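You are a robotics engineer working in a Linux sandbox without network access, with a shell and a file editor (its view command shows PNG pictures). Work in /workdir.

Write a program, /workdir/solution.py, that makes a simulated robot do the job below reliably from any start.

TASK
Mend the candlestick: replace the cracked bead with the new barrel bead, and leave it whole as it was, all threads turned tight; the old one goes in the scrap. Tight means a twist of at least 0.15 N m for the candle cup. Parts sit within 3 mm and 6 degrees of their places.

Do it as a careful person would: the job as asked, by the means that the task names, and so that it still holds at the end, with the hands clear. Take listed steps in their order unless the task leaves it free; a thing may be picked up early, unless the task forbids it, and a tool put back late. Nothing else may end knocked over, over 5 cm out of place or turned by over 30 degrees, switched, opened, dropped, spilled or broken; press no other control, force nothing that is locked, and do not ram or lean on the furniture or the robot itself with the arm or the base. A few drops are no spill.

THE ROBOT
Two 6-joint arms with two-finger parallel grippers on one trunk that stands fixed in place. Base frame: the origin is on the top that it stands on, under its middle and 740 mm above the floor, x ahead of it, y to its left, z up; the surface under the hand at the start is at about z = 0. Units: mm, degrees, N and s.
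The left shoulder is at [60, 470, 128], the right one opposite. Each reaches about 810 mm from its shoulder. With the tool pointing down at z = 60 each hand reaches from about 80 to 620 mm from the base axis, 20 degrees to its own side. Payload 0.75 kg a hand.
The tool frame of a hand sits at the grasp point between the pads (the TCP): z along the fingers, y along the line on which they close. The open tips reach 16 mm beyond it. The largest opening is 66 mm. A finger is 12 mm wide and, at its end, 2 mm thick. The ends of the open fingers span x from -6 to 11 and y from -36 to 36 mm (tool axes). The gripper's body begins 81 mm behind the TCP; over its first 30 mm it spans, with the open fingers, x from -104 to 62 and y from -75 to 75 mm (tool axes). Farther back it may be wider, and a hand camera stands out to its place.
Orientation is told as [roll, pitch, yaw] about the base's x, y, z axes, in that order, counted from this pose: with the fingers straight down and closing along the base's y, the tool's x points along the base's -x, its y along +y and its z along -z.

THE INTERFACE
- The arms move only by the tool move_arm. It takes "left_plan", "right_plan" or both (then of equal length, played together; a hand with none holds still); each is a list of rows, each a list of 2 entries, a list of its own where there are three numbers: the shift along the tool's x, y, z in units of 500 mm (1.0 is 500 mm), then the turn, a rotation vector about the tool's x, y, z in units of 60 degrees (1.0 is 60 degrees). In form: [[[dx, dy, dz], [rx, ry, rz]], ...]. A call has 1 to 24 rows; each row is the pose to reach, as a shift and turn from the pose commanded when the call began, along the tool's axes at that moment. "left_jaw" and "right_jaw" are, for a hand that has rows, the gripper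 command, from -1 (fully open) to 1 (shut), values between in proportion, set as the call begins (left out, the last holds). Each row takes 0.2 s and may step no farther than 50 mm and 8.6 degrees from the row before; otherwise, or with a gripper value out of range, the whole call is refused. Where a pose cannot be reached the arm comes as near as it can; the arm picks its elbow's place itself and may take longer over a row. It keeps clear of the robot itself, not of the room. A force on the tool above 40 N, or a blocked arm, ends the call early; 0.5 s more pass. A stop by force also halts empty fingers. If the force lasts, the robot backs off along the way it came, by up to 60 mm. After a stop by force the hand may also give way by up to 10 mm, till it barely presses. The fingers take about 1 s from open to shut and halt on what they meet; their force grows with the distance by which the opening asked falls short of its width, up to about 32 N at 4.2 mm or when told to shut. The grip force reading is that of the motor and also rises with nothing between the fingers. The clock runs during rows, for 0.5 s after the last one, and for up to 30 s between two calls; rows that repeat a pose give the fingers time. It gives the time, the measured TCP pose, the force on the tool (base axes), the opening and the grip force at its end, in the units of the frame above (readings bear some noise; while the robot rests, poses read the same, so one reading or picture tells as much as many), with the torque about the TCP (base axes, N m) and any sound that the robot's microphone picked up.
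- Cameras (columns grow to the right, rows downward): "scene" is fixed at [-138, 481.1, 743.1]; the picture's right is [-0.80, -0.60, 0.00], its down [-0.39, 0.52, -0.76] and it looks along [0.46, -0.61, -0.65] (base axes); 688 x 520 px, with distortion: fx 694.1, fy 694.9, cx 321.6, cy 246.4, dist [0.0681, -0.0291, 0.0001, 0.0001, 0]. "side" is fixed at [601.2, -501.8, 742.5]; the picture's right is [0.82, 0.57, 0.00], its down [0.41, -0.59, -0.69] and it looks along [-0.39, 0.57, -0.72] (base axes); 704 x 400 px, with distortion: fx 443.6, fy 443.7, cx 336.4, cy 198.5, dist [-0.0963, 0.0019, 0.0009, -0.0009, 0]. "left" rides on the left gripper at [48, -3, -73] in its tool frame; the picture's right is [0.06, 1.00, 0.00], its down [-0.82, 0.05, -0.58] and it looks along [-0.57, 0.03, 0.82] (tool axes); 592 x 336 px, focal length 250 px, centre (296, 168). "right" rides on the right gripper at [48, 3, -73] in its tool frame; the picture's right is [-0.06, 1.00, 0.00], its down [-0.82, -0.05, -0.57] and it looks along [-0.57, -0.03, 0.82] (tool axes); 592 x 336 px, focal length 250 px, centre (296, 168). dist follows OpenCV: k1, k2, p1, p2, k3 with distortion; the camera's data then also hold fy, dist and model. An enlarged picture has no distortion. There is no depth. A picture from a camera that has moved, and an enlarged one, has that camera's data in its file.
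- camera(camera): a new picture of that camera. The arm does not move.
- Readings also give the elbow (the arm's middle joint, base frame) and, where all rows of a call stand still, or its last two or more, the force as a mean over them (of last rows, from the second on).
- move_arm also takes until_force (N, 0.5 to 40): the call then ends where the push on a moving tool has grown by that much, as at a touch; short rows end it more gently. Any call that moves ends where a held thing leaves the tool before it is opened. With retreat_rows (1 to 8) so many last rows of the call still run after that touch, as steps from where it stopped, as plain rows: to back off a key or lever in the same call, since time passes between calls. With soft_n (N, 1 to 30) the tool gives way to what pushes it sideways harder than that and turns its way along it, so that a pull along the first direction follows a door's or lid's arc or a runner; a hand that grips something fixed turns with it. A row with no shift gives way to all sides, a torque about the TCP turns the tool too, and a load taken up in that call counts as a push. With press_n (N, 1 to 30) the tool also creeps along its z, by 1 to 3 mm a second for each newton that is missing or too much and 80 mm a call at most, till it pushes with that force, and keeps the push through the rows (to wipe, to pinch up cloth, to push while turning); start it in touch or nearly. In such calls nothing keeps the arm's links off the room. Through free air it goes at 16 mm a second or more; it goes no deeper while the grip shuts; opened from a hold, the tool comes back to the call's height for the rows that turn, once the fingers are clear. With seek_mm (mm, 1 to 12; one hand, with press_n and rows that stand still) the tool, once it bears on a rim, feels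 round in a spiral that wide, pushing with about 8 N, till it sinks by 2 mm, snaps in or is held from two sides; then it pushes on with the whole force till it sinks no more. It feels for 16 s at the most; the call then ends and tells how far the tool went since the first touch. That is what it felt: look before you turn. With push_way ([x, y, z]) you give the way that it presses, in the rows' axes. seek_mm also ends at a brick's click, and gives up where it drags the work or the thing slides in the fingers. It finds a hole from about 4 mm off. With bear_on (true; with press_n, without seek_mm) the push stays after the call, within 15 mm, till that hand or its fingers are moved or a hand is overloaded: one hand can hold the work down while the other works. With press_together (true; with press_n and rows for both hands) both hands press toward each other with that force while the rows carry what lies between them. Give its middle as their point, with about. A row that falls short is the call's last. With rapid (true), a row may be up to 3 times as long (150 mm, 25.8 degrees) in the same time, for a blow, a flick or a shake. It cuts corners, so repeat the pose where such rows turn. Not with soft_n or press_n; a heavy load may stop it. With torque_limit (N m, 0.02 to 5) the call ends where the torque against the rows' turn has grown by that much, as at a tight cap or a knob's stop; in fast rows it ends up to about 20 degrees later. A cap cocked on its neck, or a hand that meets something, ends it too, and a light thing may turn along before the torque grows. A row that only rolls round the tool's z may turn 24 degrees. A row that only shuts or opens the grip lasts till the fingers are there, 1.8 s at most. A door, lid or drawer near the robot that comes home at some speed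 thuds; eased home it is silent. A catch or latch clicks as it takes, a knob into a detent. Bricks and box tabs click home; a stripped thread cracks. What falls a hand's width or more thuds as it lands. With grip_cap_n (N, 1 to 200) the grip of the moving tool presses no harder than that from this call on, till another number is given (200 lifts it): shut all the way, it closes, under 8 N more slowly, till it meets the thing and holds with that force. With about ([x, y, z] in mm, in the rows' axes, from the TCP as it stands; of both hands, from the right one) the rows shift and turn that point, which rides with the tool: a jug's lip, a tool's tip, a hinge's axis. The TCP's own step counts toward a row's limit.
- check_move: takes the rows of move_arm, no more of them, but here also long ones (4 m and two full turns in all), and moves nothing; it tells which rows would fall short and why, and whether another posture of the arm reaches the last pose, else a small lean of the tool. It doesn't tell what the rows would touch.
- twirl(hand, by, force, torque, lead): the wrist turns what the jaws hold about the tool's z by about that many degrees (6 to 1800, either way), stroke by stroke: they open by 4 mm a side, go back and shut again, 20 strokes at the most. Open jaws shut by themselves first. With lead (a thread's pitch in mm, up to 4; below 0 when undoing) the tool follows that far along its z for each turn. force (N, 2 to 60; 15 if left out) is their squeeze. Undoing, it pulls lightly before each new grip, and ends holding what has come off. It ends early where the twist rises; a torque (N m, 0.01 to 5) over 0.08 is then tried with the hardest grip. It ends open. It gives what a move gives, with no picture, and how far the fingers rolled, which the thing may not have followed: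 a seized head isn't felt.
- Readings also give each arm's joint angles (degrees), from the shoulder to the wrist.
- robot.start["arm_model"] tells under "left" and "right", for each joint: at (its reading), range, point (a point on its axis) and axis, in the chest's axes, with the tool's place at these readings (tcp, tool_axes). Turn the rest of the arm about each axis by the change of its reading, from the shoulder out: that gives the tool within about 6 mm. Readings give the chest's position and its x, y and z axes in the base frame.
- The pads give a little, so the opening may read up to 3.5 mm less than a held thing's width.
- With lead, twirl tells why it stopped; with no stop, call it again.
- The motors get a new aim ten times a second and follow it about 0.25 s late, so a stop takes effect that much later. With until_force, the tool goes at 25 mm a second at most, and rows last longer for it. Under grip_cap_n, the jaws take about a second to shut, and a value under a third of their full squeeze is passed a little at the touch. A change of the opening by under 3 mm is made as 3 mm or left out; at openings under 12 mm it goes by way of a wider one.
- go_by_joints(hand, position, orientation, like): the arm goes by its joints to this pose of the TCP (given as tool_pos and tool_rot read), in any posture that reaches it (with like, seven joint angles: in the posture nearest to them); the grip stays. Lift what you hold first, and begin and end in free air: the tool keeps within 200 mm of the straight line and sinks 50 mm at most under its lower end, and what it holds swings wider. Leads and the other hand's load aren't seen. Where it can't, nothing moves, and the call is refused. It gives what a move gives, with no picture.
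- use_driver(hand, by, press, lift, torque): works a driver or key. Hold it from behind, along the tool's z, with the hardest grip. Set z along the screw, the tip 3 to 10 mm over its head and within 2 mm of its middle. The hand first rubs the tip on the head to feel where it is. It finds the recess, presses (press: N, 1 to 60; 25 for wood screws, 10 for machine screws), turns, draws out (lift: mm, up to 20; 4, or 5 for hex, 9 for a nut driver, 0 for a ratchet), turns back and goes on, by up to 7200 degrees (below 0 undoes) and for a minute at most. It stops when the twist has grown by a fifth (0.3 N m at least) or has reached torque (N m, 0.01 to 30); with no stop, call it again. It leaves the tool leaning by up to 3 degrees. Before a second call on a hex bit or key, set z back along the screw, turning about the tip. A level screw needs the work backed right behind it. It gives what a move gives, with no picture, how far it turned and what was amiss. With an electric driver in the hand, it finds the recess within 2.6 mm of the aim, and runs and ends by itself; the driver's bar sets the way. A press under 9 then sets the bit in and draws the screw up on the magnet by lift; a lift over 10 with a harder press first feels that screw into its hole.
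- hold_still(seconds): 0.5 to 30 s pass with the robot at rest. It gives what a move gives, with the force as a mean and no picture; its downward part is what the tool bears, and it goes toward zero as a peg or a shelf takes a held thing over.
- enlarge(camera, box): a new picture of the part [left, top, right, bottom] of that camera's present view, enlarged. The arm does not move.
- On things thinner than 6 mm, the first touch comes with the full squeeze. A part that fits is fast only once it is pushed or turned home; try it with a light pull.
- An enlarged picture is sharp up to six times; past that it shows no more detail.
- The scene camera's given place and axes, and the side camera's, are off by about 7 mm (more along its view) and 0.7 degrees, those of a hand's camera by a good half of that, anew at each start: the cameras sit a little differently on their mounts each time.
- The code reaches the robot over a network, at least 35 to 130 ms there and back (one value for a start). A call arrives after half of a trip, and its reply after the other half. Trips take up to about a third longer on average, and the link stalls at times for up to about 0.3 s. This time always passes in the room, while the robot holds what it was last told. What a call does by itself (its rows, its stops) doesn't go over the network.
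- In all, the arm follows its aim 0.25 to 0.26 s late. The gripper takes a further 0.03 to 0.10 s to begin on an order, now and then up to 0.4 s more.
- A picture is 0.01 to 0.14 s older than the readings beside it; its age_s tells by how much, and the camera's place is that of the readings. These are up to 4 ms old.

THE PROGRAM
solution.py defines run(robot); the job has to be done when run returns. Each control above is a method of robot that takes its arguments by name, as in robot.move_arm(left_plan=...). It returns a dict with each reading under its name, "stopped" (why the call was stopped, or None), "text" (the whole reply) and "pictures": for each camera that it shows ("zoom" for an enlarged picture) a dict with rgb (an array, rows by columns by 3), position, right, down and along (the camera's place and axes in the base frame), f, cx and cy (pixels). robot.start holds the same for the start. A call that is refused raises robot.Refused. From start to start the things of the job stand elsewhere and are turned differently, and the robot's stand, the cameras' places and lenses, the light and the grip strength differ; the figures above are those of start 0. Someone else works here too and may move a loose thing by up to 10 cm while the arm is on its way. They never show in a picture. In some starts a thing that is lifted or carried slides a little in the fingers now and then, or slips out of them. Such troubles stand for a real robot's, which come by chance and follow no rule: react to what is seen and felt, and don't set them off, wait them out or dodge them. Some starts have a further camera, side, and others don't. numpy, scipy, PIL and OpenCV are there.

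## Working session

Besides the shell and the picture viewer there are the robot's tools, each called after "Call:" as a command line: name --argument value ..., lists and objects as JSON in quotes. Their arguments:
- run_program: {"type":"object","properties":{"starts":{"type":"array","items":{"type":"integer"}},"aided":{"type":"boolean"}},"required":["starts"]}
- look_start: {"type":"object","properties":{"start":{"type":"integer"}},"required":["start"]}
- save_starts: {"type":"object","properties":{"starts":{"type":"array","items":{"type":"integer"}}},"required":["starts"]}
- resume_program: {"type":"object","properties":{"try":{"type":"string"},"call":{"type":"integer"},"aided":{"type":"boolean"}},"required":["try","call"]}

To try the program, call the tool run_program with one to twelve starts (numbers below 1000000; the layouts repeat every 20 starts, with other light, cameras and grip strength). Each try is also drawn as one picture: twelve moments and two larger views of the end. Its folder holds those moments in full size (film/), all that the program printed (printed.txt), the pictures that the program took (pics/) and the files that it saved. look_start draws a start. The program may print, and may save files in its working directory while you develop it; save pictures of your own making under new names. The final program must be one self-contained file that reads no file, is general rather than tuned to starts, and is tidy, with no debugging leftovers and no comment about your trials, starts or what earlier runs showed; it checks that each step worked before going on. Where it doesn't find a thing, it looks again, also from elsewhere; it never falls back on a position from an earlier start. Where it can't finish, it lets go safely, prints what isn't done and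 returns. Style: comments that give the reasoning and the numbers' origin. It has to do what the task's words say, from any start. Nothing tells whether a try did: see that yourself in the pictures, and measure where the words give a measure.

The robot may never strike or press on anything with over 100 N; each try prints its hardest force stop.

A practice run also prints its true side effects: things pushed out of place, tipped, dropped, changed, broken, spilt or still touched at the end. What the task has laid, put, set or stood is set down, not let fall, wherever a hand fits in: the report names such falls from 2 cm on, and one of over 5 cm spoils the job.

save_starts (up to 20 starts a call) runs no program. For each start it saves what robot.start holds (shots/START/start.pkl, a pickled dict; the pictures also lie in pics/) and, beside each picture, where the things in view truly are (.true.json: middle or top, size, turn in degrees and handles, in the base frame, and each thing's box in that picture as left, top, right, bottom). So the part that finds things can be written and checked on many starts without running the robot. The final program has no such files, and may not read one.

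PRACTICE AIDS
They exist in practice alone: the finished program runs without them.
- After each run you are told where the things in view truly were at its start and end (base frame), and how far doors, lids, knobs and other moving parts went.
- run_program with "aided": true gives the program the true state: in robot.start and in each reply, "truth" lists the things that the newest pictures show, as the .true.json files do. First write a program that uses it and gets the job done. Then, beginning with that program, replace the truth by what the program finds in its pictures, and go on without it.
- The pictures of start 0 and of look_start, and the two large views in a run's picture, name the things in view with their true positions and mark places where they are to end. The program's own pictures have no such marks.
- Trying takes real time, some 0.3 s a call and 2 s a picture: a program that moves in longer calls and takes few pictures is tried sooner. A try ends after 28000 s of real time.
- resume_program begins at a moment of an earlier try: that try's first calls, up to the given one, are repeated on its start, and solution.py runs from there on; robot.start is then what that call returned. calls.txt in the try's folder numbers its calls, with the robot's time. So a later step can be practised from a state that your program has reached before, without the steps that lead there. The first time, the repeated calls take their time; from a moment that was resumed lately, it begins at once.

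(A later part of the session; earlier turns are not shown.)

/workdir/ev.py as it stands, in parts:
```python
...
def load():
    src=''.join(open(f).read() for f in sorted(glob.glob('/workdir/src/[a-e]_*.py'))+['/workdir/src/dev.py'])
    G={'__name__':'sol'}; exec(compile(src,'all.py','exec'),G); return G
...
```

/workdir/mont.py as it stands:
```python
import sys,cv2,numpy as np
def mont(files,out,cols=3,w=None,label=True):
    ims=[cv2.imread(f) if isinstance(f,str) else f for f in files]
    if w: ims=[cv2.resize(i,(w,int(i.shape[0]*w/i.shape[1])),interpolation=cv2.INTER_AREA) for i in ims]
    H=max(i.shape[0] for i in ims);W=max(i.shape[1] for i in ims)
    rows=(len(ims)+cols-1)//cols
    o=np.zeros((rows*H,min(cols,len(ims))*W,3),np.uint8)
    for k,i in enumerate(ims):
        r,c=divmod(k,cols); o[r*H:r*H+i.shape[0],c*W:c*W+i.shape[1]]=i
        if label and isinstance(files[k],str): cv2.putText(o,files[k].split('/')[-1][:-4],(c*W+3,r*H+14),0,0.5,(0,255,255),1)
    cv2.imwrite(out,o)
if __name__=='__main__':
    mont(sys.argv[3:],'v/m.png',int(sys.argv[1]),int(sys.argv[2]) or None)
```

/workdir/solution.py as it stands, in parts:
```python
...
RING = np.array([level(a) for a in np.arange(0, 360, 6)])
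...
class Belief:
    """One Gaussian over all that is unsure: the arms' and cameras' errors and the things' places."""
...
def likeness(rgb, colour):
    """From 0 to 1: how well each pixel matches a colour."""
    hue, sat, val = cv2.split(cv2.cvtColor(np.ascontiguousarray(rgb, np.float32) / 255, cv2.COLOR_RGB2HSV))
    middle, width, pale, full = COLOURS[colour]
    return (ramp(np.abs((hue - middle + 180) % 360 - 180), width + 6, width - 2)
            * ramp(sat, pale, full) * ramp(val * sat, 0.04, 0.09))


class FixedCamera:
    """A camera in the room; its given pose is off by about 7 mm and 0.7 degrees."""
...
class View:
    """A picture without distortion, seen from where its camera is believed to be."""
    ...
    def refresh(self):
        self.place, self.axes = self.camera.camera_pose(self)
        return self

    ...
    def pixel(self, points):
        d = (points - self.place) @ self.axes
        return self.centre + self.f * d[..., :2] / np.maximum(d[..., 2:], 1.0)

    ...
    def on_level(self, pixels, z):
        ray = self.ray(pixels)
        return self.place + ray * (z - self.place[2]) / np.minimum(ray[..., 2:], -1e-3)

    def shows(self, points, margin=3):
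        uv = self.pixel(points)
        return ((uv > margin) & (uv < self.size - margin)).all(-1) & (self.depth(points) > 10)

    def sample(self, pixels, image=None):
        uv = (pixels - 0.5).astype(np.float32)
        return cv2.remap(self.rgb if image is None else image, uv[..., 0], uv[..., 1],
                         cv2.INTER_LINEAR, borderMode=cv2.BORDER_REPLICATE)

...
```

Call:
run_program --starts '[62,65,66,68,70,71]'

```text
start 62: the program ran to its end; ended at 697 s after 467 calls; force stops 0; side effects: none; picture: runs/037_start62/film.png
truly, at the start (base frame, mm): green ball bead middle [305.0, -140.0, 46.0], turned -90.0 degrees; brass spacer middle [305.0, -140.0, 68.0], turned -90.0 degrees; barrel bead middle [222.0, -124.0, 15.0], turned 13.0 degrees; brass spacer middle [305.0, -140.0, 110.0], turned -90.0 degrees; orange ball bead middle [305.0, -140.0, 129.0], turned -90.0 degrees; purple cone bead middle [305.0, -140.0, 153.0], turned -90.0 degrees; drip pan middle [305.0, -140.0, 170.0], turned -90.0 degrees; candle cup middle [305.0, -140.0, 188.0], turned -90.0 degrees; cracked bead middle [305.0, -140.0, 89.0], turned -90.0 degrees; scrap top [317.0, 56.0, 4.0], turned 71.0 degrees; candlestick foot middle [305.0, -140.0, 88.0], turned -90.0 degrees; round stone middle [253.0, 460.0, 14.0], turned -90.0 degrees; square stone middle [253.0, 402.0, 13.0], turned -101.0 degrees; jewel box lid middle [375.0, 460.0, 23.0], turned -90.0 degrees; bead board middle [300.0, -355.0, 3.0], turned -90.0 degrees; square stone middle [193.0, 460.0, 13.0], turned -73.0 degrees
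truly, at the end (base frame, mm): green ball bead middle [305.0, -140.0, 46.0], turned -90.0 degrees; brass spacer middle [305.0, -140.0, 68.0], turned -90.0 degrees; barrel bead middle [306.0, -140.0, 89.0], turned -26.0 degrees; brass spacer middle [306.0, -139.0, 110.0], turned -92.0 degrees; orange ball bead middle [306.0, -139.0, 129.0], turned -93.0 degrees; purple cone bead middle [306.0, -139.0, 153.0], turned -93.0 degrees; drip pan middle [305.0, -139.0, 170.0], turned -92.0 degrees; candle cup middle [305.0, -140.0, 188.0], turned -129.0 degrees; cracked bead middle [315.0, 53.0, 19.0], turned -149.0 degrees; scrap top [317.0, 56.0, 4.0], turned 71.0 degrees; oval stone middle [193.0, 402.0, 14.0], turned -112.0 degrees; square stone middle [253.0, 402.0, 13.0], turned -101.0 degrees; bead board middle [298.0, -351.0, 3.0], turned -90.0 degrees; square stone middle [193.0, 460.0, 13.0], turned -73.0 degrees; round stone middle [253.0, 460.0, 14.0], turned -90.0 degrees; stone board middle [223.0, 460.0, 3.0], turned -90.0 degrees
Setback in "put on the new bead": the new bead is not where it was
The candlestick is mended.

start 65: the program ran to its end; ended at 641 s after 427 calls; force stops 0; side effects: none; picture: runs/037_start65/film.png
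truly, at the start (base frame, mm): green ball bead middle [355.0, -90.0, 46.0], turned -90.0 degrees; brass spacer middle [355.0, -90.0, 68.0], turned -90.0 degrees; barrel bead middle [278.0, 110.0, 15.0], turned -115.0 degrees; brass spacer middle [355.0, -90.0, 110.0], turned -90.0 degrees; orange ball bead middle [355.0, -90.0, 129.0], turned -90.0 degrees; purple cone bead middle [355.0, -90.0, 153.0], turned -90.0 degrees; drip pan middle [355.0, -90.0, 170.0], turned -90.0 degrees; candle cup middle [355.0, -90.0, 188.0], turned -90.0 degrees; cracked bead middle [355.0, -90.0, 89.0], turned -90.0 degrees; scrap top [415.0, 110.0, 4.0], turned -90.0 degrees; candlestick foot middle [355.0, -90.0, 88.0], turned -90.0 degrees; scrap tray middle [415.0, 110.0, 11.0], turned -90.0 degrees; bead board middle [350.0, -305.0, 3.0], turned -90.0 degrees; leaflet middle [601.0, -39.0, 133.0], turned -92.0 degrees
truly, at the end (base frame, mm): green ball bead middle [355.0, -90.0, 46.0], turned -90.0 degrees; brass spacer middle [355.0, -90.0, 68.0], turned -90.0 degrees; barrel bead middle [355.0, -90.0, 89.0], turned -125.0 degrees; brass spacer middle [356.0, -90.0, 110.0], turned -91.0 degrees; orange ball bead middle [356.0, -90.0, 129.0], turned -91.0 degrees; purple cone bead middle [355.0, -89.0, 153.0], turned -91.0 degrees; drip pan middle [355.0, -89.0, 170.0], turned -91.0 degrees; candle cup middle [355.0, -90.0, 188.0], turned -118.0 degrees; cracked bead middle [413.0, 111.0, 19.0], turned -124.0 degrees; scrap top [415.0, 110.0, 4.0], turned -90.0 degrees; oval stone middle [243.0, 452.0, 14.0], turned -112.0 degrees; bead board middle [350.0, -305.0, 3.0], turned -90.0 degrees; square stone middle [303.0, 452.0, 13.0], turned -101.0 degrees; square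 stone middle [243.0, 510.0, 13.0], turned -73.0 degrees; stone board middle [273.0, 510.0, 3.0], turned -90.0 degrees; round stone middle [303.0, 510.0, 14.0], turned -90.0 degrees
Setback in "put on the new bead": the new bead is not where it was
The candlestick is mended.

start 66: the program ran to its end; ended at 598 s after 408 calls; force stops 0; side effects: none; picture: runs/037_start66/film.png
truly, at the start (base frame, mm): green ball bead middle [355.0, -90.0, 46.0], turned -90.0 degrees; brass spacer middle [355.0, -90.0, 68.0], turned -90.0 degrees; barrel bead middle [446.0, -115.0, 15.0], turned -84.0 degrees; brass spacer middle [355.0, -90.0, 110.0], turned -90.0 degrees; orange ball bead middle [355.0, -90.0, 129.0], turned -90.0 degrees; purple cone bead middle [355.0, -90.0, 153.0], turned -90.0 degrees; drip pan middle [355.0, -90.0, 170.0], turned -90.0 degrees; candle cup middle [355.0, -90.0, 188.0], turned -90.0 degrees; cracked bead middle [355.0, -90.0, 89.0], turned -90.0 degrees; scrap top [325.0, 150.0, 4.0], turned 43.0 degrees; scrap tray middle [325.0, 150.0, 11.0], turned 43.0 degrees; candlestick foot middle [355.0, -90.0, 88.0], turned -90.0 degrees; bead board middle [350.0, -305.0, 3.0], turned -90.0 degrees; leaflet middle [601.0, -87.0, 133.0], turned -94.0 degrees
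truly, at the end (base frame, mm): green ball bead middle [355.0, -92.0, 46.0], turned -92.0 degrees; brass spacer middle [356.0, -92.0, 68.0], turned -92.0 degrees; barrel bead middle [355.0, -91.0, 89.0], turned -97.0 degrees; brass spacer middle [356.0, -91.0, 110.0], turned -94.0 degrees; orange ball bead middle [356.0, -91.0, 129.0], turned -92.0 degrees; purple cone bead middle [356.0, -91.0, 153.0], turned -94.0 degrees; drip pan middle [356.0, -92.0, 170.0], turned -93.0 degrees; candle cup middle [356.0, -92.0, 188.0], turned -141.0 degrees; cracked bead middle [326.0, 152.0, 19.0], turned -106.0 degrees; scrap top [325.0, 150.0, 4.0], turned 43.0 degrees; bead board middle [349.0, -302.0, 3.0], turned -90.0 degrees; square stone middle [303.0, 452.0, 13.0], turned -101.0 degrees; scrap tray middle [325.0, 150.0, 11.0], turned 43.0 degrees; stone board middle [273.0, 510.0, 3.0], turned -90.0 degrees; round stone middle [303.0, 510.0, 14.0], turned -90.0 degrees; candlestick foot middle [356.0, -92.0, 88.0], turned -92.0 degrees
The candlestick is mended.

start 68: the program ran to its end; ended at 696 s after 601 calls; force stops 0; side effects: none; picture: runs/037_start68/film.png
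truly, at the start (base frame, mm): green ball bead middle [355.0, -90.0, 46.0], turned -90.0 degrees; brass spacer middle [355.0, -90.0, 68.0], turned -90.0 degrees; barrel bead middle [413.0, 24.0, 15.0], turned -178.0 degrees; brass spacer middle [355.0, -90.0, 110.0], turned -90.0 degrees; orange ball bead middle [355.0, -90.0, 129.0], turned -90.0 degrees; purple cone bead middle [355.0, -90.0, 153.0], turned -90.0 degrees; drip pan middle [355.0, -90.0, 170.0], turned -90.0 degrees; candle cup middle [355.0, -90.0, 188.0], turned -90.0 degrees; cracked bead middle [355.0, -90.0, 89.0], turned -90.0 degrees; scrap top [244.0, 80.0, 4.0], turned 93.0 degrees; scrap tray middle [244.0, 80.0, 11.0], turned 93.0 degrees; candlestick foot middle [355.0, -90.0, 88.0], turned -90.0 degrees; leaflet middle [590.0, -26.0, 133.0], turned -88.0 degrees; bead board middle [350.0, -305.0, 3.0], turned -90.0 degrees
truly, at the end (base frame, mm): green ball bead middle [355.0, -90.0, 46.0], turned -90.0 degrees; brass spacer middle [355.0, -90.0, 68.0], turned -91.0 degrees; barrel bead middle [356.0, -90.0, 89.0], turned -141.0 degrees; brass spacer middle [355.0, -90.0, 110.0], turned -91.0 degrees; orange ball bead middle [355.0, -90.0, 129.0], turned -91.0 degrees; purple cone bead middle [356.0, -90.0, 153.0], turned -91.0 degrees; drip pan middle [355.0, -90.0, 170.0], turned -92.0 degrees; candle cup middle [355.0, -90.0, 188.0], turned -122.0 degrees; cracked bead middle [244.0, 77.0, 19.0], turned -130.0 degrees; scrap top [244.0, 80.0, 4.0], turned 93.0 degrees; oval stone middle [243.0, 452.0, 14.0], turned -112.0 degrees; bead board middle [350.0, -305.0, 3.0], turned -90.0 degrees; square stone middle [303.0, 452.0, 13.0], turned -101.0 degrees; square stone middle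 [243.0, 510.0, 13.0], turned -73.0 degrees; stone board middle [273.0, 510.0, 3.0], turned -90.0 degrees; round stone middle [303.0, 510.0, 14.0], turned -90.0 degrees
Setback in "check the work": the cracked bead is not seen in the scrap
Setback in "check the work": the cracked bead is not seen in the scrap
Setback in "check the work": the cracked bead is not seen in the scrap
Setback in "check the work": the cracked bead is not seen in the scrap
Setback in "check the work": the cracked bead is not seen in the scrap
Setback in "check the work": the cracked bead is not seen in the scrap
Setback in "check the work": the cracked bead is not seen in the scrap
Setback in "check the work": the cracked bead is not seen in the scrap
Giving up: could not check the work.
Not done: the work is not checked.

start 70: the program ran to its end; ended at 630 s after 438 calls; force stops 0; side effects: none; picture: runs/037_start70/film.png
truly, at the start (base frame, mm): green ball bead middle [355.0, -140.0, 46.0], turned -90.0 degrees; brass spacer middle [355.0, -140.0, 68.0], turned -90.0 degrees; barrel bead middle [222.0, -88.0, 15.0], turned -7.0 degrees; brass spacer middle [355.0, -140.0, 110.0], turned -90.0 degrees; orange ball bead middle [355.0, -140.0, 129.0], turned -90.0 degrees; purple cone bead middle [355.0, -140.0, 153.0], turned -90.0 degrees; drip pan middle [355.0, -140.0, 170.0], turned -90.0 degrees; candle cup middle [355.0, -140.0, 188.0], turned -90.0 degrees; cracked bead middle [355.0, -140.0, 89.0], turned -90.0 degrees; scrap top [415.0, 60.0, 4.0], turned -90.0 degrees; round stone middle [303.0, 460.0, 14.0], turned -90.0 degrees; bead board middle [350.0, -355.0, 3.0], turned -90.0 degrees; square stone middle [243.0, 460.0, 13.0], turned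 -73.0 degrees; square stone middle [303.0, 402.0, 13.0], turned -101.0 degrees; stone board middle [273.0, 460.0, 3.0], turned -90.0 degrees; candlestick foot middle [355.0, -140.0, 88.0], turned -90.0 degrees
truly, at the end (base frame, mm): green ball bead middle [355.0, -140.0, 46.0], turned -90.0 degrees; brass spacer middle [355.0, -139.0, 68.0], turned -90.0 degrees; barrel bead middle [356.0, -140.0, 89.0], turned -29.0 degrees; brass spacer middle [356.0, -139.0, 110.0], turned -90.0 degrees; orange ball bead middle [356.0, -140.0, 129.0], turned -91.0 degrees; purple cone bead middle [356.0, -139.0, 153.0], turned -90.0 degrees; drip pan middle [355.0, -139.0, 170.0], turned -90.0 degrees; candle cup middle [355.0, -140.0, 188.0], turned -129.0 degrees; cracked bead middle [415.0, 57.0, 19.0], turned -141.0 degrees; scrap top [415.0, 60.0, 4.0], turned -90.0 degrees; oval stone middle [243.0, 402.0, 14.0], turned -112.0 degrees; square stone middle [303.0, 402.0, 13.0], turned -101.0 degrees; square stone middle [243.0, 460.0, 13.0], turned -73.0 degrees; bead board middle [354.0, -360.0, 3.0], turned -90.0 degrees; stone board middle [273.0, 460.0, 3.0], turned -90.0 degrees; round stone middle [303.0, 460.0, 14.0], turned -90.0 degrees
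Setback in "put on the candle cup": the candle cup is not where it was
The candlestick is mended.

start 71: the program ran to its end; ended at 1010 s after 604 calls; force stops 0; side effects: none; picture: runs/037_start71/film.png
truly, at the start (base frame, mm): green ball bead middle [355.0, 10.0, 46.0], turned -90.0 degrees; brass spacer middle [355.0, 10.0, 68.0], turned -90.0 degrees; barrel bead middle [331.0, 137.0, 15.0], turned 151.0 degrees; brass spacer middle [355.0, 10.0, 110.0], turned -90.0 degrees; orange ball bead middle [355.0, 10.0, 129.0], turned -90.0 degrees; purple cone bead middle [355.0, 10.0, 153.0], turned -90.0 degrees; drip pan middle [355.0, 10.0, 170.0], turned -90.0 degrees; candle cup middle [355.0, 10.0, 188.0], turned -90.0 degrees; cracked bead middle [355.0, 10.0, 89.0], turned -90.0 degrees; scrap top [190.0, 149.0, 4.0], turned -78.0 degrees; candlestick foot middle [355.0, 10.0, 88.0], turned -90.0 degrees; scrap tray middle [190.0, 149.0, 11.0], turned -78.0 degrees; bead board middle [350.0, -205.0, 3.0], turned -90.0 degrees; leaflet middle [594.0, 31.0, 133.0], turned -93.0 degrees
truly, at the end (base frame, mm): green ball bead middle [355.0, 13.0, 46.0], turned -92.0 degrees; brass spacer middle [355.0, 13.0, 68.0], turned -92.0 degrees; barrel bead middle [356.0, 14.0, 89.0], turned 160.0 degrees; brass spacer middle [355.0, 14.0, 110.0], turned -94.0 degrees; orange ball bead middle [356.0, 14.0, 129.0], turned -93.0 degrees; purple cone bead middle [356.0, 14.0, 153.0], turned -93.0 degrees; drip pan middle [355.0, 14.0, 170.0], turned -72.0 degrees; candle cup middle [355.0, 13.0, 188.0], turned 172.0 degrees; cracked bead middle [186.0, 146.0, 19.0], turned -129.0 degrees; scrap top [190.0, 149.0, 4.0],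 turned -78.0 degrees; scrap tray middle [190.0, 149.0, 11.0], turned -78.0 degrees; bead board middle [355.0, -204.0, 3.0], turned -90.0 degrees; oval stone middle [243.0, 552.0, 14.0], turned -112.0 degrees; square stone middle [303.0, 552.0, 13.0], turned -101.0 degrees; square stone middle [243.0, 610.0, 13.0], turned -73.0 degrees; stone board middle [273.0, 610.0, 3.0], turned -90.0 degrees
The candlestick is mended.
```

View /workdir/runs/037_start68/film.png

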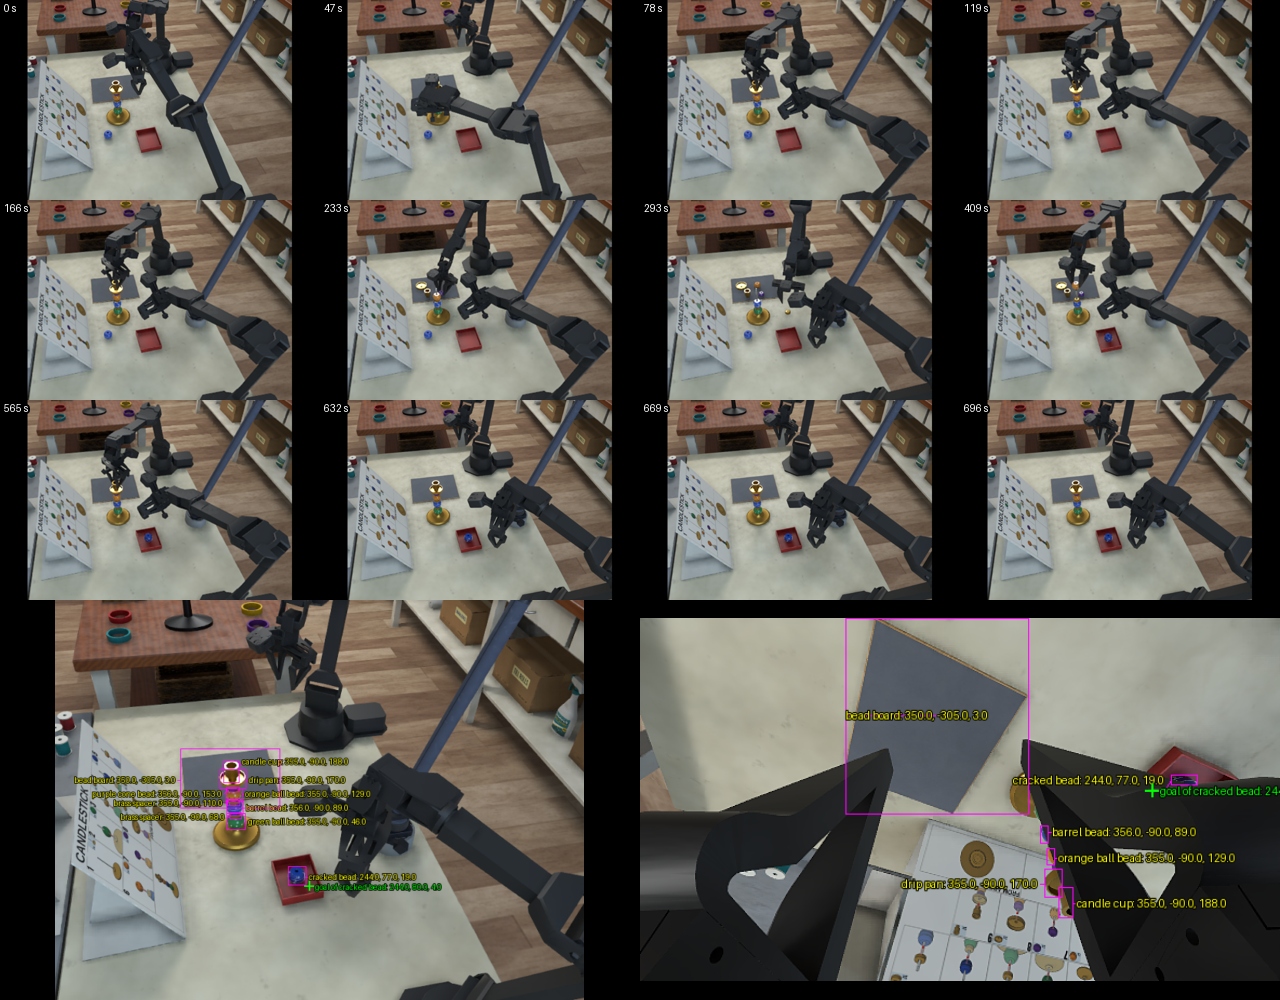

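```bash
cd /workdir && ls runs/037_start68 && ls runs/037_start68/pics | tail -50 && tail -75 runs/037_start68/calls.txt | cut -c1-170 | head -50; cat mk.sh; cat src/dev.py
```

```text
calls.txt
film
film.png
pics
printed.txt
solution.py
616_zoom.json
616_zoom.png
617_scene.json
617_scene.png
618_side.json
618_side.png
619_left.json
619_left.png
620_right.json
620_right.png
623_zoom.json
623_zoom.png
624_zoom.json
624_zoom.png
625_zoom.json
625_zoom.png
626_zoom.json
626_zoom.png
628_zoom.json
628_zoom.png
629_zoom.json
629_zoom.png
630_zoom.json
630_zoom.png
631_zoom.json
631_zoom.png
632_zoom.json
632_zoom.png
633_zoom.json
633_zoom.png
634_zoom.json
634_zoom.png
635_zoom.json
635_zoom.png
638_zoom.json
638_zoom.png
639_zoom.json
639_zoom.png
640_zoom.json
640_zoom.png
641_zoom.json
641_zoom.png
642_scene.json
642_scene.png
643_side.json
643_side.png
644_left.json
644_left.png
645_right.json
645_right.png
527 661.5 s enlarge
528 661.5 s enlarge
529 661.6 s enlarge
530 661.7 s enlarge
531 665.6 s move_arm
532 665.7 s enlarge
533 665.8 s enlarge
534 665.8 s enlarge
535 665.9 s enlarge
536 666.2 s enlarge
537 666.3 s enlarge
538 666.4 s enlarge
539 666.4 s enlarge
540 667.2 s move_arm
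541 668.0 s move_arm
542 668.1 s enlarge
543 668.2 s enlarge
544 668.3 s enlarge
545 668.4 s enlarge
546 669.1 s camera
547 669.2 s camera
548 669.3 s camera
549 669.4 s camera
550 673.1 s move_arm
551 673.9 s move_arm
552 674.1 s enlarge
553 674.2 s enlarge
554 674.3 s enlarge
555 674.5 s enlarge
556 678.2 s move_arm
557 678.2 s enlarge
558 678.4 s enlarge
559 678.5 s enlarge
560 678.5 s enlarge
561 678.8 s enlarge
562 678.9 s enlarge
563 679.0 s enlarge
564 679.1 s enlarge
565 679.9 s move_arm
566 680.6 s move_arm
567 680.7 s enlarge
568 680.8 s enlarge
569 680.9 s enlarge
570 680.9 s enlarge
571 681.9 s camera
572 682.0 s camera
573 682.1 s camera
574 682.2 s camera
575 685.8 s move_arm
576 686.6 s move_arm
#!/bin/bash
# ./mk.sh [RUN CALL] [STOP]
cd /workdir; cat src/[a-e]_*.py src/dev.py src/exp.py > solution.py
if [ -n "$2" ]; then echo "RESUME=('$1',$2)" >> solution.py; else echo "RESUME=None" >> solution.py; fi
echo "STOP='$STOP'" >> solution.py
echo "EXTRA=dict($EXTRA)" >> solution.py
python3 -m py_compile solution.py


# ======== development only
import os, time, pickle, sys, traceback
np.set_printoptions(precision=1,suppress=True,linewidth=220,floatmode='fixed')
DEV=dict(n=0,verbose=1,t=0,calls=0,truth=None)
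def _save(view,tag,marks):
    im=np.clip(view.rgb[:,:,::-1],0,255).astype(np.uint8).copy()
    for uv,c in marks:
        for q in uv: cv2.circle(im,(int(q[0]),int(q[1])),0,c,-1)
    DEV['n']+=1; os.makedirs('dbg',exist_ok=True); cv2.putText(im,tag,(3,im.shape[0]-5),0,.45,(0,255,255),1)
    cv2.imwrite('dbg/%03d.jpg'%DEV['n'],im,[1,90]); return DEV['n']
def log(*a):
    with open('log.txt','a') as f: print('[%d %.0f]'%(DEV['calls'],DEV['t']),*[('%.2f'%x if isinstance(x,float) else x) for x in a],file=f)
TN={'candlestick':'candlestick foot','candle cup':'candle cup','drip pan':'drip pan','purple bead':'purple cone bead','orange bead':'orange ball bead','spacer':'brass spacer','cracked bead':'cracked bead','new bead':'barrel bead'}
def terr(b):
    c=[t for t in DEV['truth'] or [] if t['name']==TN.get(b.name) and 'centre' in t]
    if not c: return ''
    m=b.at(b.height/2); t=min(c,key=lambda t:norm(m-t['centre']))
    return ' e%s t%d'%(np.round(m-t['centre']).astype(int),t['tilt'])
def note(kind,*a):
    if kind=='fit':
        views,wanted,bodies,arms,good,met,sur=a; ns=[]
        sh=' '.join('%d/%d'%tuple(m) for m in met.values())
        for v in views*int(good or not DEV.get('again')):
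            v.refresh(); ns.append(_save(v,'%s %s %s %.0f %s'%(v.camera.name,'+'.join(b.name for b in wanted),sh,sur,good),[(v.pixel(p),(255,0,255)) for _,_,p,_ in outlines(v,bodies,arms)]))
        log('  fit',ns,''.join(v.camera.name[0] for v in views),'ok' if good else 'BAD',sh,'s%.0f'%sur,'; '.join('%s %s %.1f%s'%(b.name[-5:],b.at(),angle(b.axis(),UP),terr(b)) for b in wanted))
    elif kind=='fingers':
        v,good,share,sur=a; tcp,tool=v.camera.pose(); v.refresh()
        n=_save(v,'fingers',[(v.pixel(tcp+finger_outline(v,v.camera.opening)[0]@tool.T),(255,0,255))])
        x=v.camera.belief.x[v.camera.mount]; log('  fingers',n,v.camera.name,good,'%.2f %.0f'%(share,sur),x[:3]/DEG,x[3:])
    elif kind=='move':
        arm,r=a; h=arm.name; DEV['t']=r['t']; p,R=arm.pose()
        log('    mv',h[0],p,'lean %.1f'%angle(R[:,2],-UP),'F',r[h+'_contact_force'],'Tz',float(arm.twist()),'w',r[h+'_grip_width'],'lag',(arm.q-arm.command)/DEG,extra(r) or '')
    elif kind=='step':
        log('=====',a[1]); dump(a[0],a[0].shaken)
        if a[1]==STOP: raise _Stop
        if DEV.get('at',{}).get(a[1]): globals()[DEV['at'][a[1]].pop(0)](a[0])
    elif kind=='GIVING UP': log(kind,traceback.format_exc())
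    elif kind=='reread':
        arm,q=a; d=arm.chain(q)[0]-arm.chain(arm.q)[0]; log('    rr',arm.name[0],d)
    else: log(kind,*a)
def extra(r):
    return [l for l in r['text'].split('\n') if not l.startswith(('t:','left_','right_','chest','left joints allow','right joints allow'))]
class Counted:
    def __init__(s,r): s._r=r
    def __getstate__(s): return {}
    def __getattr__(s,k):
        if k.startswith('_'): raise AttributeError(k)
        f=getattr(s._r,k)
        if k in ('start','Refused'): return f
        def g(**o):
            DEV['calls']+=1
            try: r=f(**o)
            except s._r.Refused as e: log('REFUSED',k,e); raise
            if k=='move_arm' and DEV.get('spy'): g2=s.camera(camera=DEV['spy'])
            if r.get('truth') and k!='move_arm':
                DEV['truth']=r['truth']
                if DEV.get('show'): log('      truth',[(t['name'][-9:],*t['centre'],t['yaw'],t['tilt']) for t in r['truth'] if 'centre' in t and any(n in t['name'] for n in DEV['show'])])
            return r
        return g
class _P(pickle.Pickler):
    def persistent_id(s,o): return o.__name__ if isinstance(o,type) and globals().get(o.__name__) is o else None
class _U(pickle.Unpickler):
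    def persistent_load(s,n): return globals()[n]
_fit=Bench.fit; _LAST=[None]
def _dumping_fit(s,views,wanted,**o):
    if DEV.get('fits',1) and _LAST[0] is not views and 'OFFLINE' not in os.environ:
        os.makedirs('fits',exist_ok=True); fr,s.frames=s.frames,None
        keep=[v.rgb for v in views]; rep=[a.reply for a in s.arms]
        for v in views: v.rgb=np.clip(v.rgb+.5,0,255).astype(np.uint8)
        for a in s.arms: a.reply=None
        _P(open('fits/%03d.pkl'%(DEV['n']+1),'wb')).dump((s,views,wanted,o,DEV['truth']))
        s.frames=fr
        for v,k in zip(views,keep): v.rgb=k
        for a,k in zip(s.arms,rep): a.reply=k
    DEV['again']=_LAST[0] is views; _LAST[0]=views
    return _fit(s,views,wanted,**o)
Bench.fit=_dumping_fit
def dump(job,k):
    os.makedirs('ck',exist_ok=True); _P(open('ck/%d.pkl'%DEV['calls'],'wb')).dump((job,k,dict(DEV)))
_run,_Job=run,Job
class _Stop(BaseException): pass
def run(robot):
    global Job
    if RESUME:
        job,first,d=_U(open('/workdir/runs/%s/ck/%d.pkl'%RESUME,'rb')).load(); job.robot._r=robot; DEV.update(d); DEV['n']=0
        for k,v in dict(shaken=first is True,rise=0.0,checked=False,lean=0,stroke=0).items(): job.__dict__.setdefault(k,v)
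        if 'bare' in job.__dict__ and job.surveyed:
            ours=(job.bare>.5)|(norm((PLAN-job.stick.at())[...,:2])<81)|(job.board.beyond(PLAN)<15)|(job.tray.beyond(PLAN)<15); job.room=cv2.distanceTransform(np.pad(ours,1).astype(np.uint8),cv2.DIST_L2,3)[1:-1,1:-1]*CELL
        for p in job.parts: p.reversible=p.name not in ('drip pan','candle cup')
    else: job=Job(Counted(robot))
    DEV.update(EXTRA)
    try:
        if 'exp' in EXTRA: return globals()[EXTRA['exp']](job)
        def once(r):
            global Job
            Job=_Job; return job
        Job=once; _run(robot)
    except _Stop: return
    except Exception as e: log(traceback.format_exc()); print('FAILED',repr(e)); return
    print('done',DEV['t'],int(time.process_time()))
```

```bash
cd /workdir && P=runs/037_start68/pics; python3 mont.py 4 320 $P/628_zoom.png $P/629_zoom.png $P/630_zoom.png $P/631_zoom.png $P/632_zoom.png $P/633_zoom.png $P/634_zoom.png $P/635_zoom.png $P/638_zoom.png $P/639_zoom.png $P/640_zoom.png $P/641_zoom.png; tail -28 runs/037_start68/calls.txt | cut -c1-150; python3 -c "
import json
for n in (632,633,634,635):
    print(json.load(open('$P/%d_zoom.json'%n)))"
```

```text
574 682.2 s camera
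575 685.8 s move_arm
576 686.6 s move_arm
577 686.7 s enlarge
578 686.7 s enlarge
579 686.8 s enlarge
580 686.9 s enlarge
581 690.9 s move_arm
582 690.9 s enlarge
583 691.0 s enlarge
584 691.1 s enlarge
585 691.2 s enlarge
586 691.4 s enlarge
587 691.5 s enlarge
588 691.5 s enlarge
589 691.6 s enlarge
590 692.4 s move_arm
591 693.2 s move_arm
592 693.3 s enlarge
593 693.4 s enlarge
594 693.4 s enlarge
595 693.5 s enlarge
596 694.2 s camera
597 694.3 s camera
598 694.4 s camera
599 694.4 s camera
600 695.6 s move_arm
601 696.4 s move_arm
{'position': [416.1, 836.7, 956.7], 'right': [-0.9787, 0.2051, 0.0], 'down': [0.1345, 0.6421, -0.7547], 'along': [-0.1548, -0.7387, -0.6561], 'f': 6211.9, 'cx': 409.6, 'cy': -696.8, 'age_s': 0.082}
{'position': [127.1, -618.1, 732.7], 'right': [0.9741, -0.2262, 0.0], 'down': [-0.1457, -0.6274, -0.7649], 'along': [0.173, 0.7451, -0.6441], 'f': 3825.0, 'cx': 549.3, 'cy': -143.1, 'age_s': 0.127}
{'position': [142.0, 324.8, 348.9], 'right': [0.4418, 0.8971, -0.0037], 'down': [0.6878, -0.336, 0.6435], 'along': [0.576, -0.2868, -0.7655], 'f': 1271.5, 'cx': 962.9, 'cy': 320.7, 'age_s': 0.036}
{'position': [141.5, -324.8, 350.4], 'right': [-0.4517, 0.8922, 0.0051], 'down': [0.6834, 0.3423, 0.6449], 'along': [0.5736, 0.2948, -0.7643], 'f': 1353.5, 'cx': -817.7, 'cy': 216.8, 'age_s': 0.024}
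```

View /workdir/v/m.png

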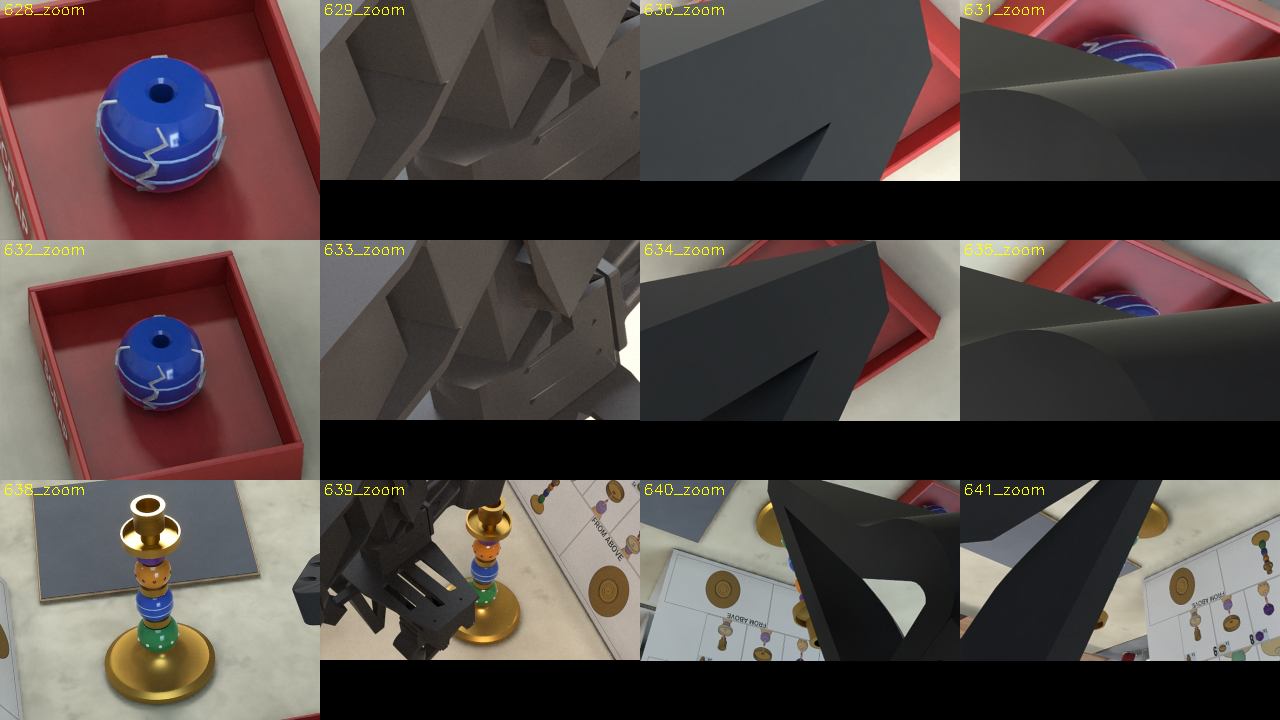

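```bash
cd /workdir && cat > t7.py <<'EOF'
import json,sys,numpy as np,cv2
from solution import *
b=Belief(); cam=FixedCamera(b,'scene')
def load(p):
    d=json.load(open(p+'.json')); d['rgb']=cv2.imread(p+'.png')[:,:,::-1]; return View(d,cam).refresh()
v=load('runs/037_start68/pics/632_zoom')
c=v.pixel(np.array([244,77,19.]));print(c,v.size)
im=v.rgb.astype(np.uint8)[:,:,::-1].copy()
for name in 'red','blue':
    cv2.imwrite('v/%s.png'%name,(likeness(v.rgb,name)*255).astype(np.uint8))
place=v.on_level(v.size/2,19)*[1,1,0]+[0,0,4]; print(place)
ring=(place+np.arange(20,33,4)[:,None,None]*RING).reshape(-1,3)
rgb=v.sample(v.pixel(ring)[None])
red=(likeness(rgb,'red')>.5)&v.shows(ring); other=(rgb.max(2)>100)&(likeness(rgb,'blue')<.2)&v.shows(ring)&~red
print(red.sum(),other.sum())
hsv=cv2.cvtColor(rgb/255,cv2.COLOR_RGB2HSV)[0]
print(np.c_[rgb[0],hsv][other[0]][::3].round(2))
for p,r,o in zip(v.pixel(ring),red[0],other[0]): cv2.circle(im,tuple(int(x) for x in p),2,(0,255,0) if r else (0,255,255) if o else (255,255,255),-1)
cv2.imwrite('v/a.png',im)
EOF
python3 t7.py; python3 mont.py 3 420 v/a.png v/red.png v/blue.png
```

```text
[474.75177595 319.02804263] [688 516]
[265.7630464   56.79984219   4.        ]
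112 67
[[1.0436e+02 7.1280e+01 7.0640e+01 1.1400e+00 3.2000e-01 4.1000e-01]
 [1.0218e+02 6.6730e+01 6.6270e+01 7.7000e-01 3.5000e-01 4.0000e-01]
 [9.1940e+01 9.2440e+01 1.0253e+02 2.3717e+02 1.0000e-01 4.0000e-01]
 [1.0527e+02 7.0920e+01 7.0350e+01 9.7000e-01 3.3000e-01 4.1000e-01]
 [1.1557e+02 7.3960e+01 7.2850e+01 1.5600e+00 3.7000e-01 4.5000e-01]
 [1.1441e+02 7.2970e+01 7.2160e+01 1.1500e+00 3.7000e-01 4.5000e-01]
 [1.0834e+02 6.6000e+01 6.6660e+01 3.5906e+02 3.9000e-01 4.2000e-01]
 [1.5841e+02 1.5819e+02 1.8100e+02 2.4058e+02 1.3000e-01 7.1000e-01]
 [1.1285e+02 8.9840e+01 9.0110e+01 3.5930e+02 2.0000e-01 4.4000e-01]
 [1.1716e+02 7.4870e+01 7.2290e+01 3.4500e+00 3.8000e-01 4.6000e-01]
 [1.1772e+02 7.5720e+01 7.3280e+01 3.2900e+00 3.8000e-01 4.6000e-01]
 [1.1847e+02 7.4670e+01 7.3160e+01 2.0100e+00 3.8000e-01 4.6000e-01]
 [1.1738e+02 7.2390e+01 7.1410e+01 1.2800e+00 3.9000e-01 4.6000e-01]
 [1.2032e+02 7.1980e+01 7.2000e+01 3.5997e+02 4.0000e-01 4.7000e-01]
 [1.2242e+02 7.4000e+01 7.3000e+01 1.2100e+00 4.0000e-01 4.8000e-01]
 [1.2639e+02 8.0210e+01 7.8940e+01 1.6100e+00 3.8000e-01 5.0000e-01]
 [1.1909e+02 7.3970e+01 7.3000e+01 1.2600e+00 3.9000e-01 4.7000e-01]
 [1.1800e+02 7.7160e+01 7.5290e+01 2.6300e+00 3.6000e-01 4.6000e-01]
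 [1.1792e+02 7.5820e+01 7.4810e+01 1.4000e+00 3.7000e-01 4.6000e-01]
 [1.2422e+02 7.3130e+01 7.3320e+01 3.5978e+02 4.1000e-01 4.9000e-01]
 [1.2621e+02 7.7530e+01 7.5240e+01 2.6900e+00 4.0000e-01 4.9000e-01]
 [1.3006e+02 8.0120e+01 7.9310e+01 9.6000e-01 3.9000e-01 5.1000e-01]
 [1.2107e+02 7.6070e+01 7.5880e+01 2.5000e-01 3.7000e-01 4.7000e-01]]
```

View /workdir/v/m.png

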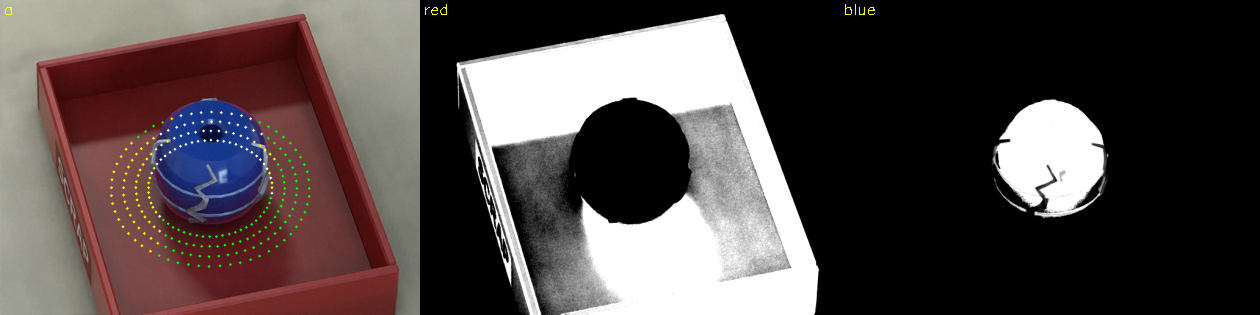

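Call:
save_starts --starts '[5000,5001,5002,5003,5004,5005,5006,5007,5008,5009,5010,5011,5012,5013,5014,5015,5016,5017,5018,5019]'

```text
shots/5000: start.pkl, pics/000_scene.true.json, pics/000_right.true.json, pics/000_left.true.json, pics/000_side.true.json
shots/5001: start.pkl, pics/000_scene.true.json, pics/000_right.true.json, pics/000_left.true.json, pics/000_side.true.json
shots/5002: start.pkl, pics/000_scene.true.json, pics/000_right.true.json, pics/000_left.true.json, pics/000_side.true.json
shots/5003: start.pkl, pics/000_scene.true.json, pics/000_right.true.json, pics/000_left.true.json, pics/000_side.true.json
shots/5004: start.pkl, pics/000_scene.true.json, pics/000_right.true.json, pics/000_left.true.json, pics/000_side.true.json
shots/5005: start.pkl, pics/000_scene.true.json, pics/000_right.true.json, pics/000_left.true.json, pics/000_side.true.json
shots/5006: start.pkl, pics/000_scene.true.json, pics/000_right.true.json, pics/000_left.true.json, pics/000_side.true.json
shots/5007: start.pkl, pics/000_scene.true.json, pics/000_right.true.json, pics/000_left.true.json, pics/000_side.true.json
shots/5008: start.pkl, pics/000_scene.true.json, pics/000_right.true.json, pics/000_left.true.json, pics/000_side.true.json
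shots/5009: start.pkl, pics/000_scene.true.json, pics/000_right.true.json, pics/000_left.true.json, pics/000_side.true.json
shots/5010: start.pkl, pics/000_scene.true.json, pics/000_right.true.json, pics/000_left.true.json, pics/000_side.true.json
shots/5011: start.pkl, pics/000_scene.true.json, pics/000_right.true.json, pics/000_left.true.json, pics/000_side.true.json
shots/5012: start.pkl, pics/000_scene.true.json, pics/000_right.true.json, pics/000_left.true.json, pics/000_side.true.json
shots/5013: start.pkl, pics/000_scene.true.json, pics/000_right.true.json, pics/000_left.true.json, pics/000_side.true.json
shots/5014: start.pkl, pics/000_scene.true.json, pics/000_right.true.json, pics/000_left.true.json, pics/000_side.true.json
shots/5015: start.pkl, pics/000_scene.true.json, pics/000_right.true.json, pics/000_left.true.json, pics/000_side.true.json
shots/5016: start.pkl, pics/000_scene.true.json, pics/000_right.true.json, pics/000_left.true.json, pics/000_side.true.json
shots/5017: start.pkl, pics/000_scene.true.json, pics/000_right.true.json, pics/000_left.true.json, pics/000_side.true.json
shots/5018: start.pkl, pics/000_scene.true.json, pics/000_right.true.json, pics/000_left.true.json, pics/000_side.true.json
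shots/5019: start.pkl, pics/000_scene.true.json, pics/000_right.true.json, pics/000_left.true.json, pics/000_side.true.json
```

```bash
cd /workdir && ls shots | tr '\n' ' '; ls shots/5000 shots/5000/pics; cat shots/5000/pics/*scene.true.json | head -c 1500; ls *.py; cat tplan.py | head -40
```

```text
0 1 10 11 12 13 14 15 16 17 18 19 2 3 4 5 5000 5001 5002 5003 5004 5005 5006 5007 5008 5009 5010 5011 5012 5013 5014 5015 5016 5017 5018 5019 6 7 8 9 shots/5000:
pics
start.pkl

shots/5000/pics:
000_left.json
000_left.png
000_left.true.json
000_right.json
000_right.png
000_right.true.json
000_scene.json
000_scene.png
000_scene.true.json
000_side.json
000_side.png
000_side.true.json
{"time_s": 0.0, "things": [{"name": "green ball bead", "centre": [305.0, -40.0, 46.0], "size": [42.0, 42.0, 32.0], "yaw": -90.0, "tilt": 0, "foot_top_z": [30.0, 62.0], "box": [293, 269, 318, 291]}, {"name": "brass spacer", "centre": [305.0, -40.0, 68.0], "size": [27.0, 27.0, 12.0], "yaw": -90.0, "tilt": 0, "foot_top_z": [62.0, 74.0], "box": [297, 269, 313, 277]}, {"name": "barrel bead", "centre": [264.0, 175.0, 15.0], "size": [36.0, 36.0, 30.0], "yaw": -21.0, "tilt": 0, "foot_top_z": [0.0, 30.0], "box": [363, 212, 382, 232]}, {"name": "brass spacer", "centre": [305.0, -40.0, 110.0], "size": [27.0, 27.0, 12.0], "yaw": -90.0, "tilt": 0, "foot_top_z": [104.0, 116.0], "box": [297, 251, 313, 259]}, {"name": "orange ball bead", "centre": [305.0, -40.0, 129.0], "size": [35.0, 35.0, 27.0], "yaw": -90.0, "tilt": 0, "foot_top_z": [116.0, 143.0], "box": [294, 237, 317, 254]}, {"name": "purple cone bead", "centre": [305.0, -40.0, 153.0], "size": [30.0, 30.0, 20.0], "yaw": -90.0, "tilt": 0, "foot_top_z": [143.0, 163.0], "box": [296, 236, 314, 241]}, {"name": "drip pan", "centre": [305.0, -40.0, 170.0], "size":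 [56.0, 56.0, 14.0], "yaw": -90.0, "tilt": 0, "foot_top_z": [163.0, 177.0], "box": [287, 211, 323, 237]}, {"name": "candle cup", "centre": [305.0, -40.0, 188.0], "size": [30.0, 30.0, 40.0], "yaw": -90.0, "tilt": 0, "foot_top_z": [168.0, 208.0], "box": [295, 199, 316, 230]}, {"name": "cracked bead", "centre": [305.0, -40.0, 89.0], "size": [36.0, 36.0, 30.0], "yaw": -90.0, "tilt": 0, "e.py
e_old1.py
ed.py
ev.py
fin.py
final_037.py
kin.py
lib0.py
mont.py
solution.py
t1.py
t10.py
t11.py
t12.py
t13.py
t14.py
t15.py
t16.py
t17.py
t2.py
t3.py
t4.py
t5.py
t5b.py
t6.py
t7.py
t8.py
tl.py
tplan.py
vis0.py
# offline planner test on synthetic layouts
from ev import *
import time,sys
globals().update({k:v for k,v in G.items() if k!='__name__'})
G['note']=lambda *a:None
def trial(seed):
    rng=np.random.default_rng(seed)
    job,_,d=_U(open('runs/027_start25/ck/%s'%sorted(os.listdir('runs/027_start25/ck'),key=lambda n:int(n[:-4]))[1],'rb')).load()
    st=np.array([rng.choice([305,355]),rng.choice([-140,-90,-40,10]),0.])
    [setattr(p,'reversible',True) for p in job.parts]; job.stick.put(st,1,1); job.board.middle=st+[-5,-215,0]; job.board.axes=rotation([0,0,np.pi/2])
    while True:
        job.tray.middle=np.array([rng.uniform(185,st[0]+62),st[1]+rng.uniform(130,260),0]); job.tray.axes=rotation([0,0,rng.uniform(0,3.14)])
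        if job.tray.beyond(st)>66: break
    while True:
        a=rng.uniform(-np.pi,np.pi); r=rng.uniform(82,130) if rng.random()<.7 else rng.uniform(130,280)
        p=st+r*np.array([np.cos(a),np.sin(a),0])
        if 175<p[0]<st[0]+95 and job.tray.beyond(p)>24 and job.board.beyond(p)>22 and p[1]>st[1]-100: break
    job.new_bead.put(p,1,1); job.room=np.maximum(norm(PLAN[...,:2])-90,0); job.free_to=job.front()
    for arm in job.arms: arm.q=arm.rest.copy()
    out=['%d st%s bead%s tray%s:'%(seed,st[:2].astype(int),(p-st)[:2].astype(int),job.tray.middle[:2].astype(int))]
    t=time.time(); G["JOB"]=job
    try:
        for part,goal in [(q,job.board) for q in [job.cup]+job.upper_parts]+[(job.old_bead,job.tray)]+[(q,job.stick) for q in [job.new_bead]+job.upper_parts[::-1]+[job.cup]]:
            for k in range(3):
                arm,lean,place=job.plan(part,goal)
                out.append('%s%d%s'%(arm.name[0],lean,'' if place is None or goal is job.tray and job.tray.beyond(place)<0 else 'B' if place[2]>0 else 'T'))
                if place is None: part.put(job.stick.at(part.seat),1,1,holder=job.stick); break
                part.put(place,1,1)
                if goal is job.board or job.tray.beyond(place)<0: break
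                out.append('>')
            else: out.append('LOOP')
    except Trouble as e: out.append('FAIL '+str(e))
    return ' '.join(out)+' %.0fs'%(time.time()-t)
if __name__=='__main__':
    from multiprocessing import Pool
    for r in Pool(2).imap(trial,range(int(sys.argv[1]),int(sys.argv[2]))): print(r,flush=True)
```

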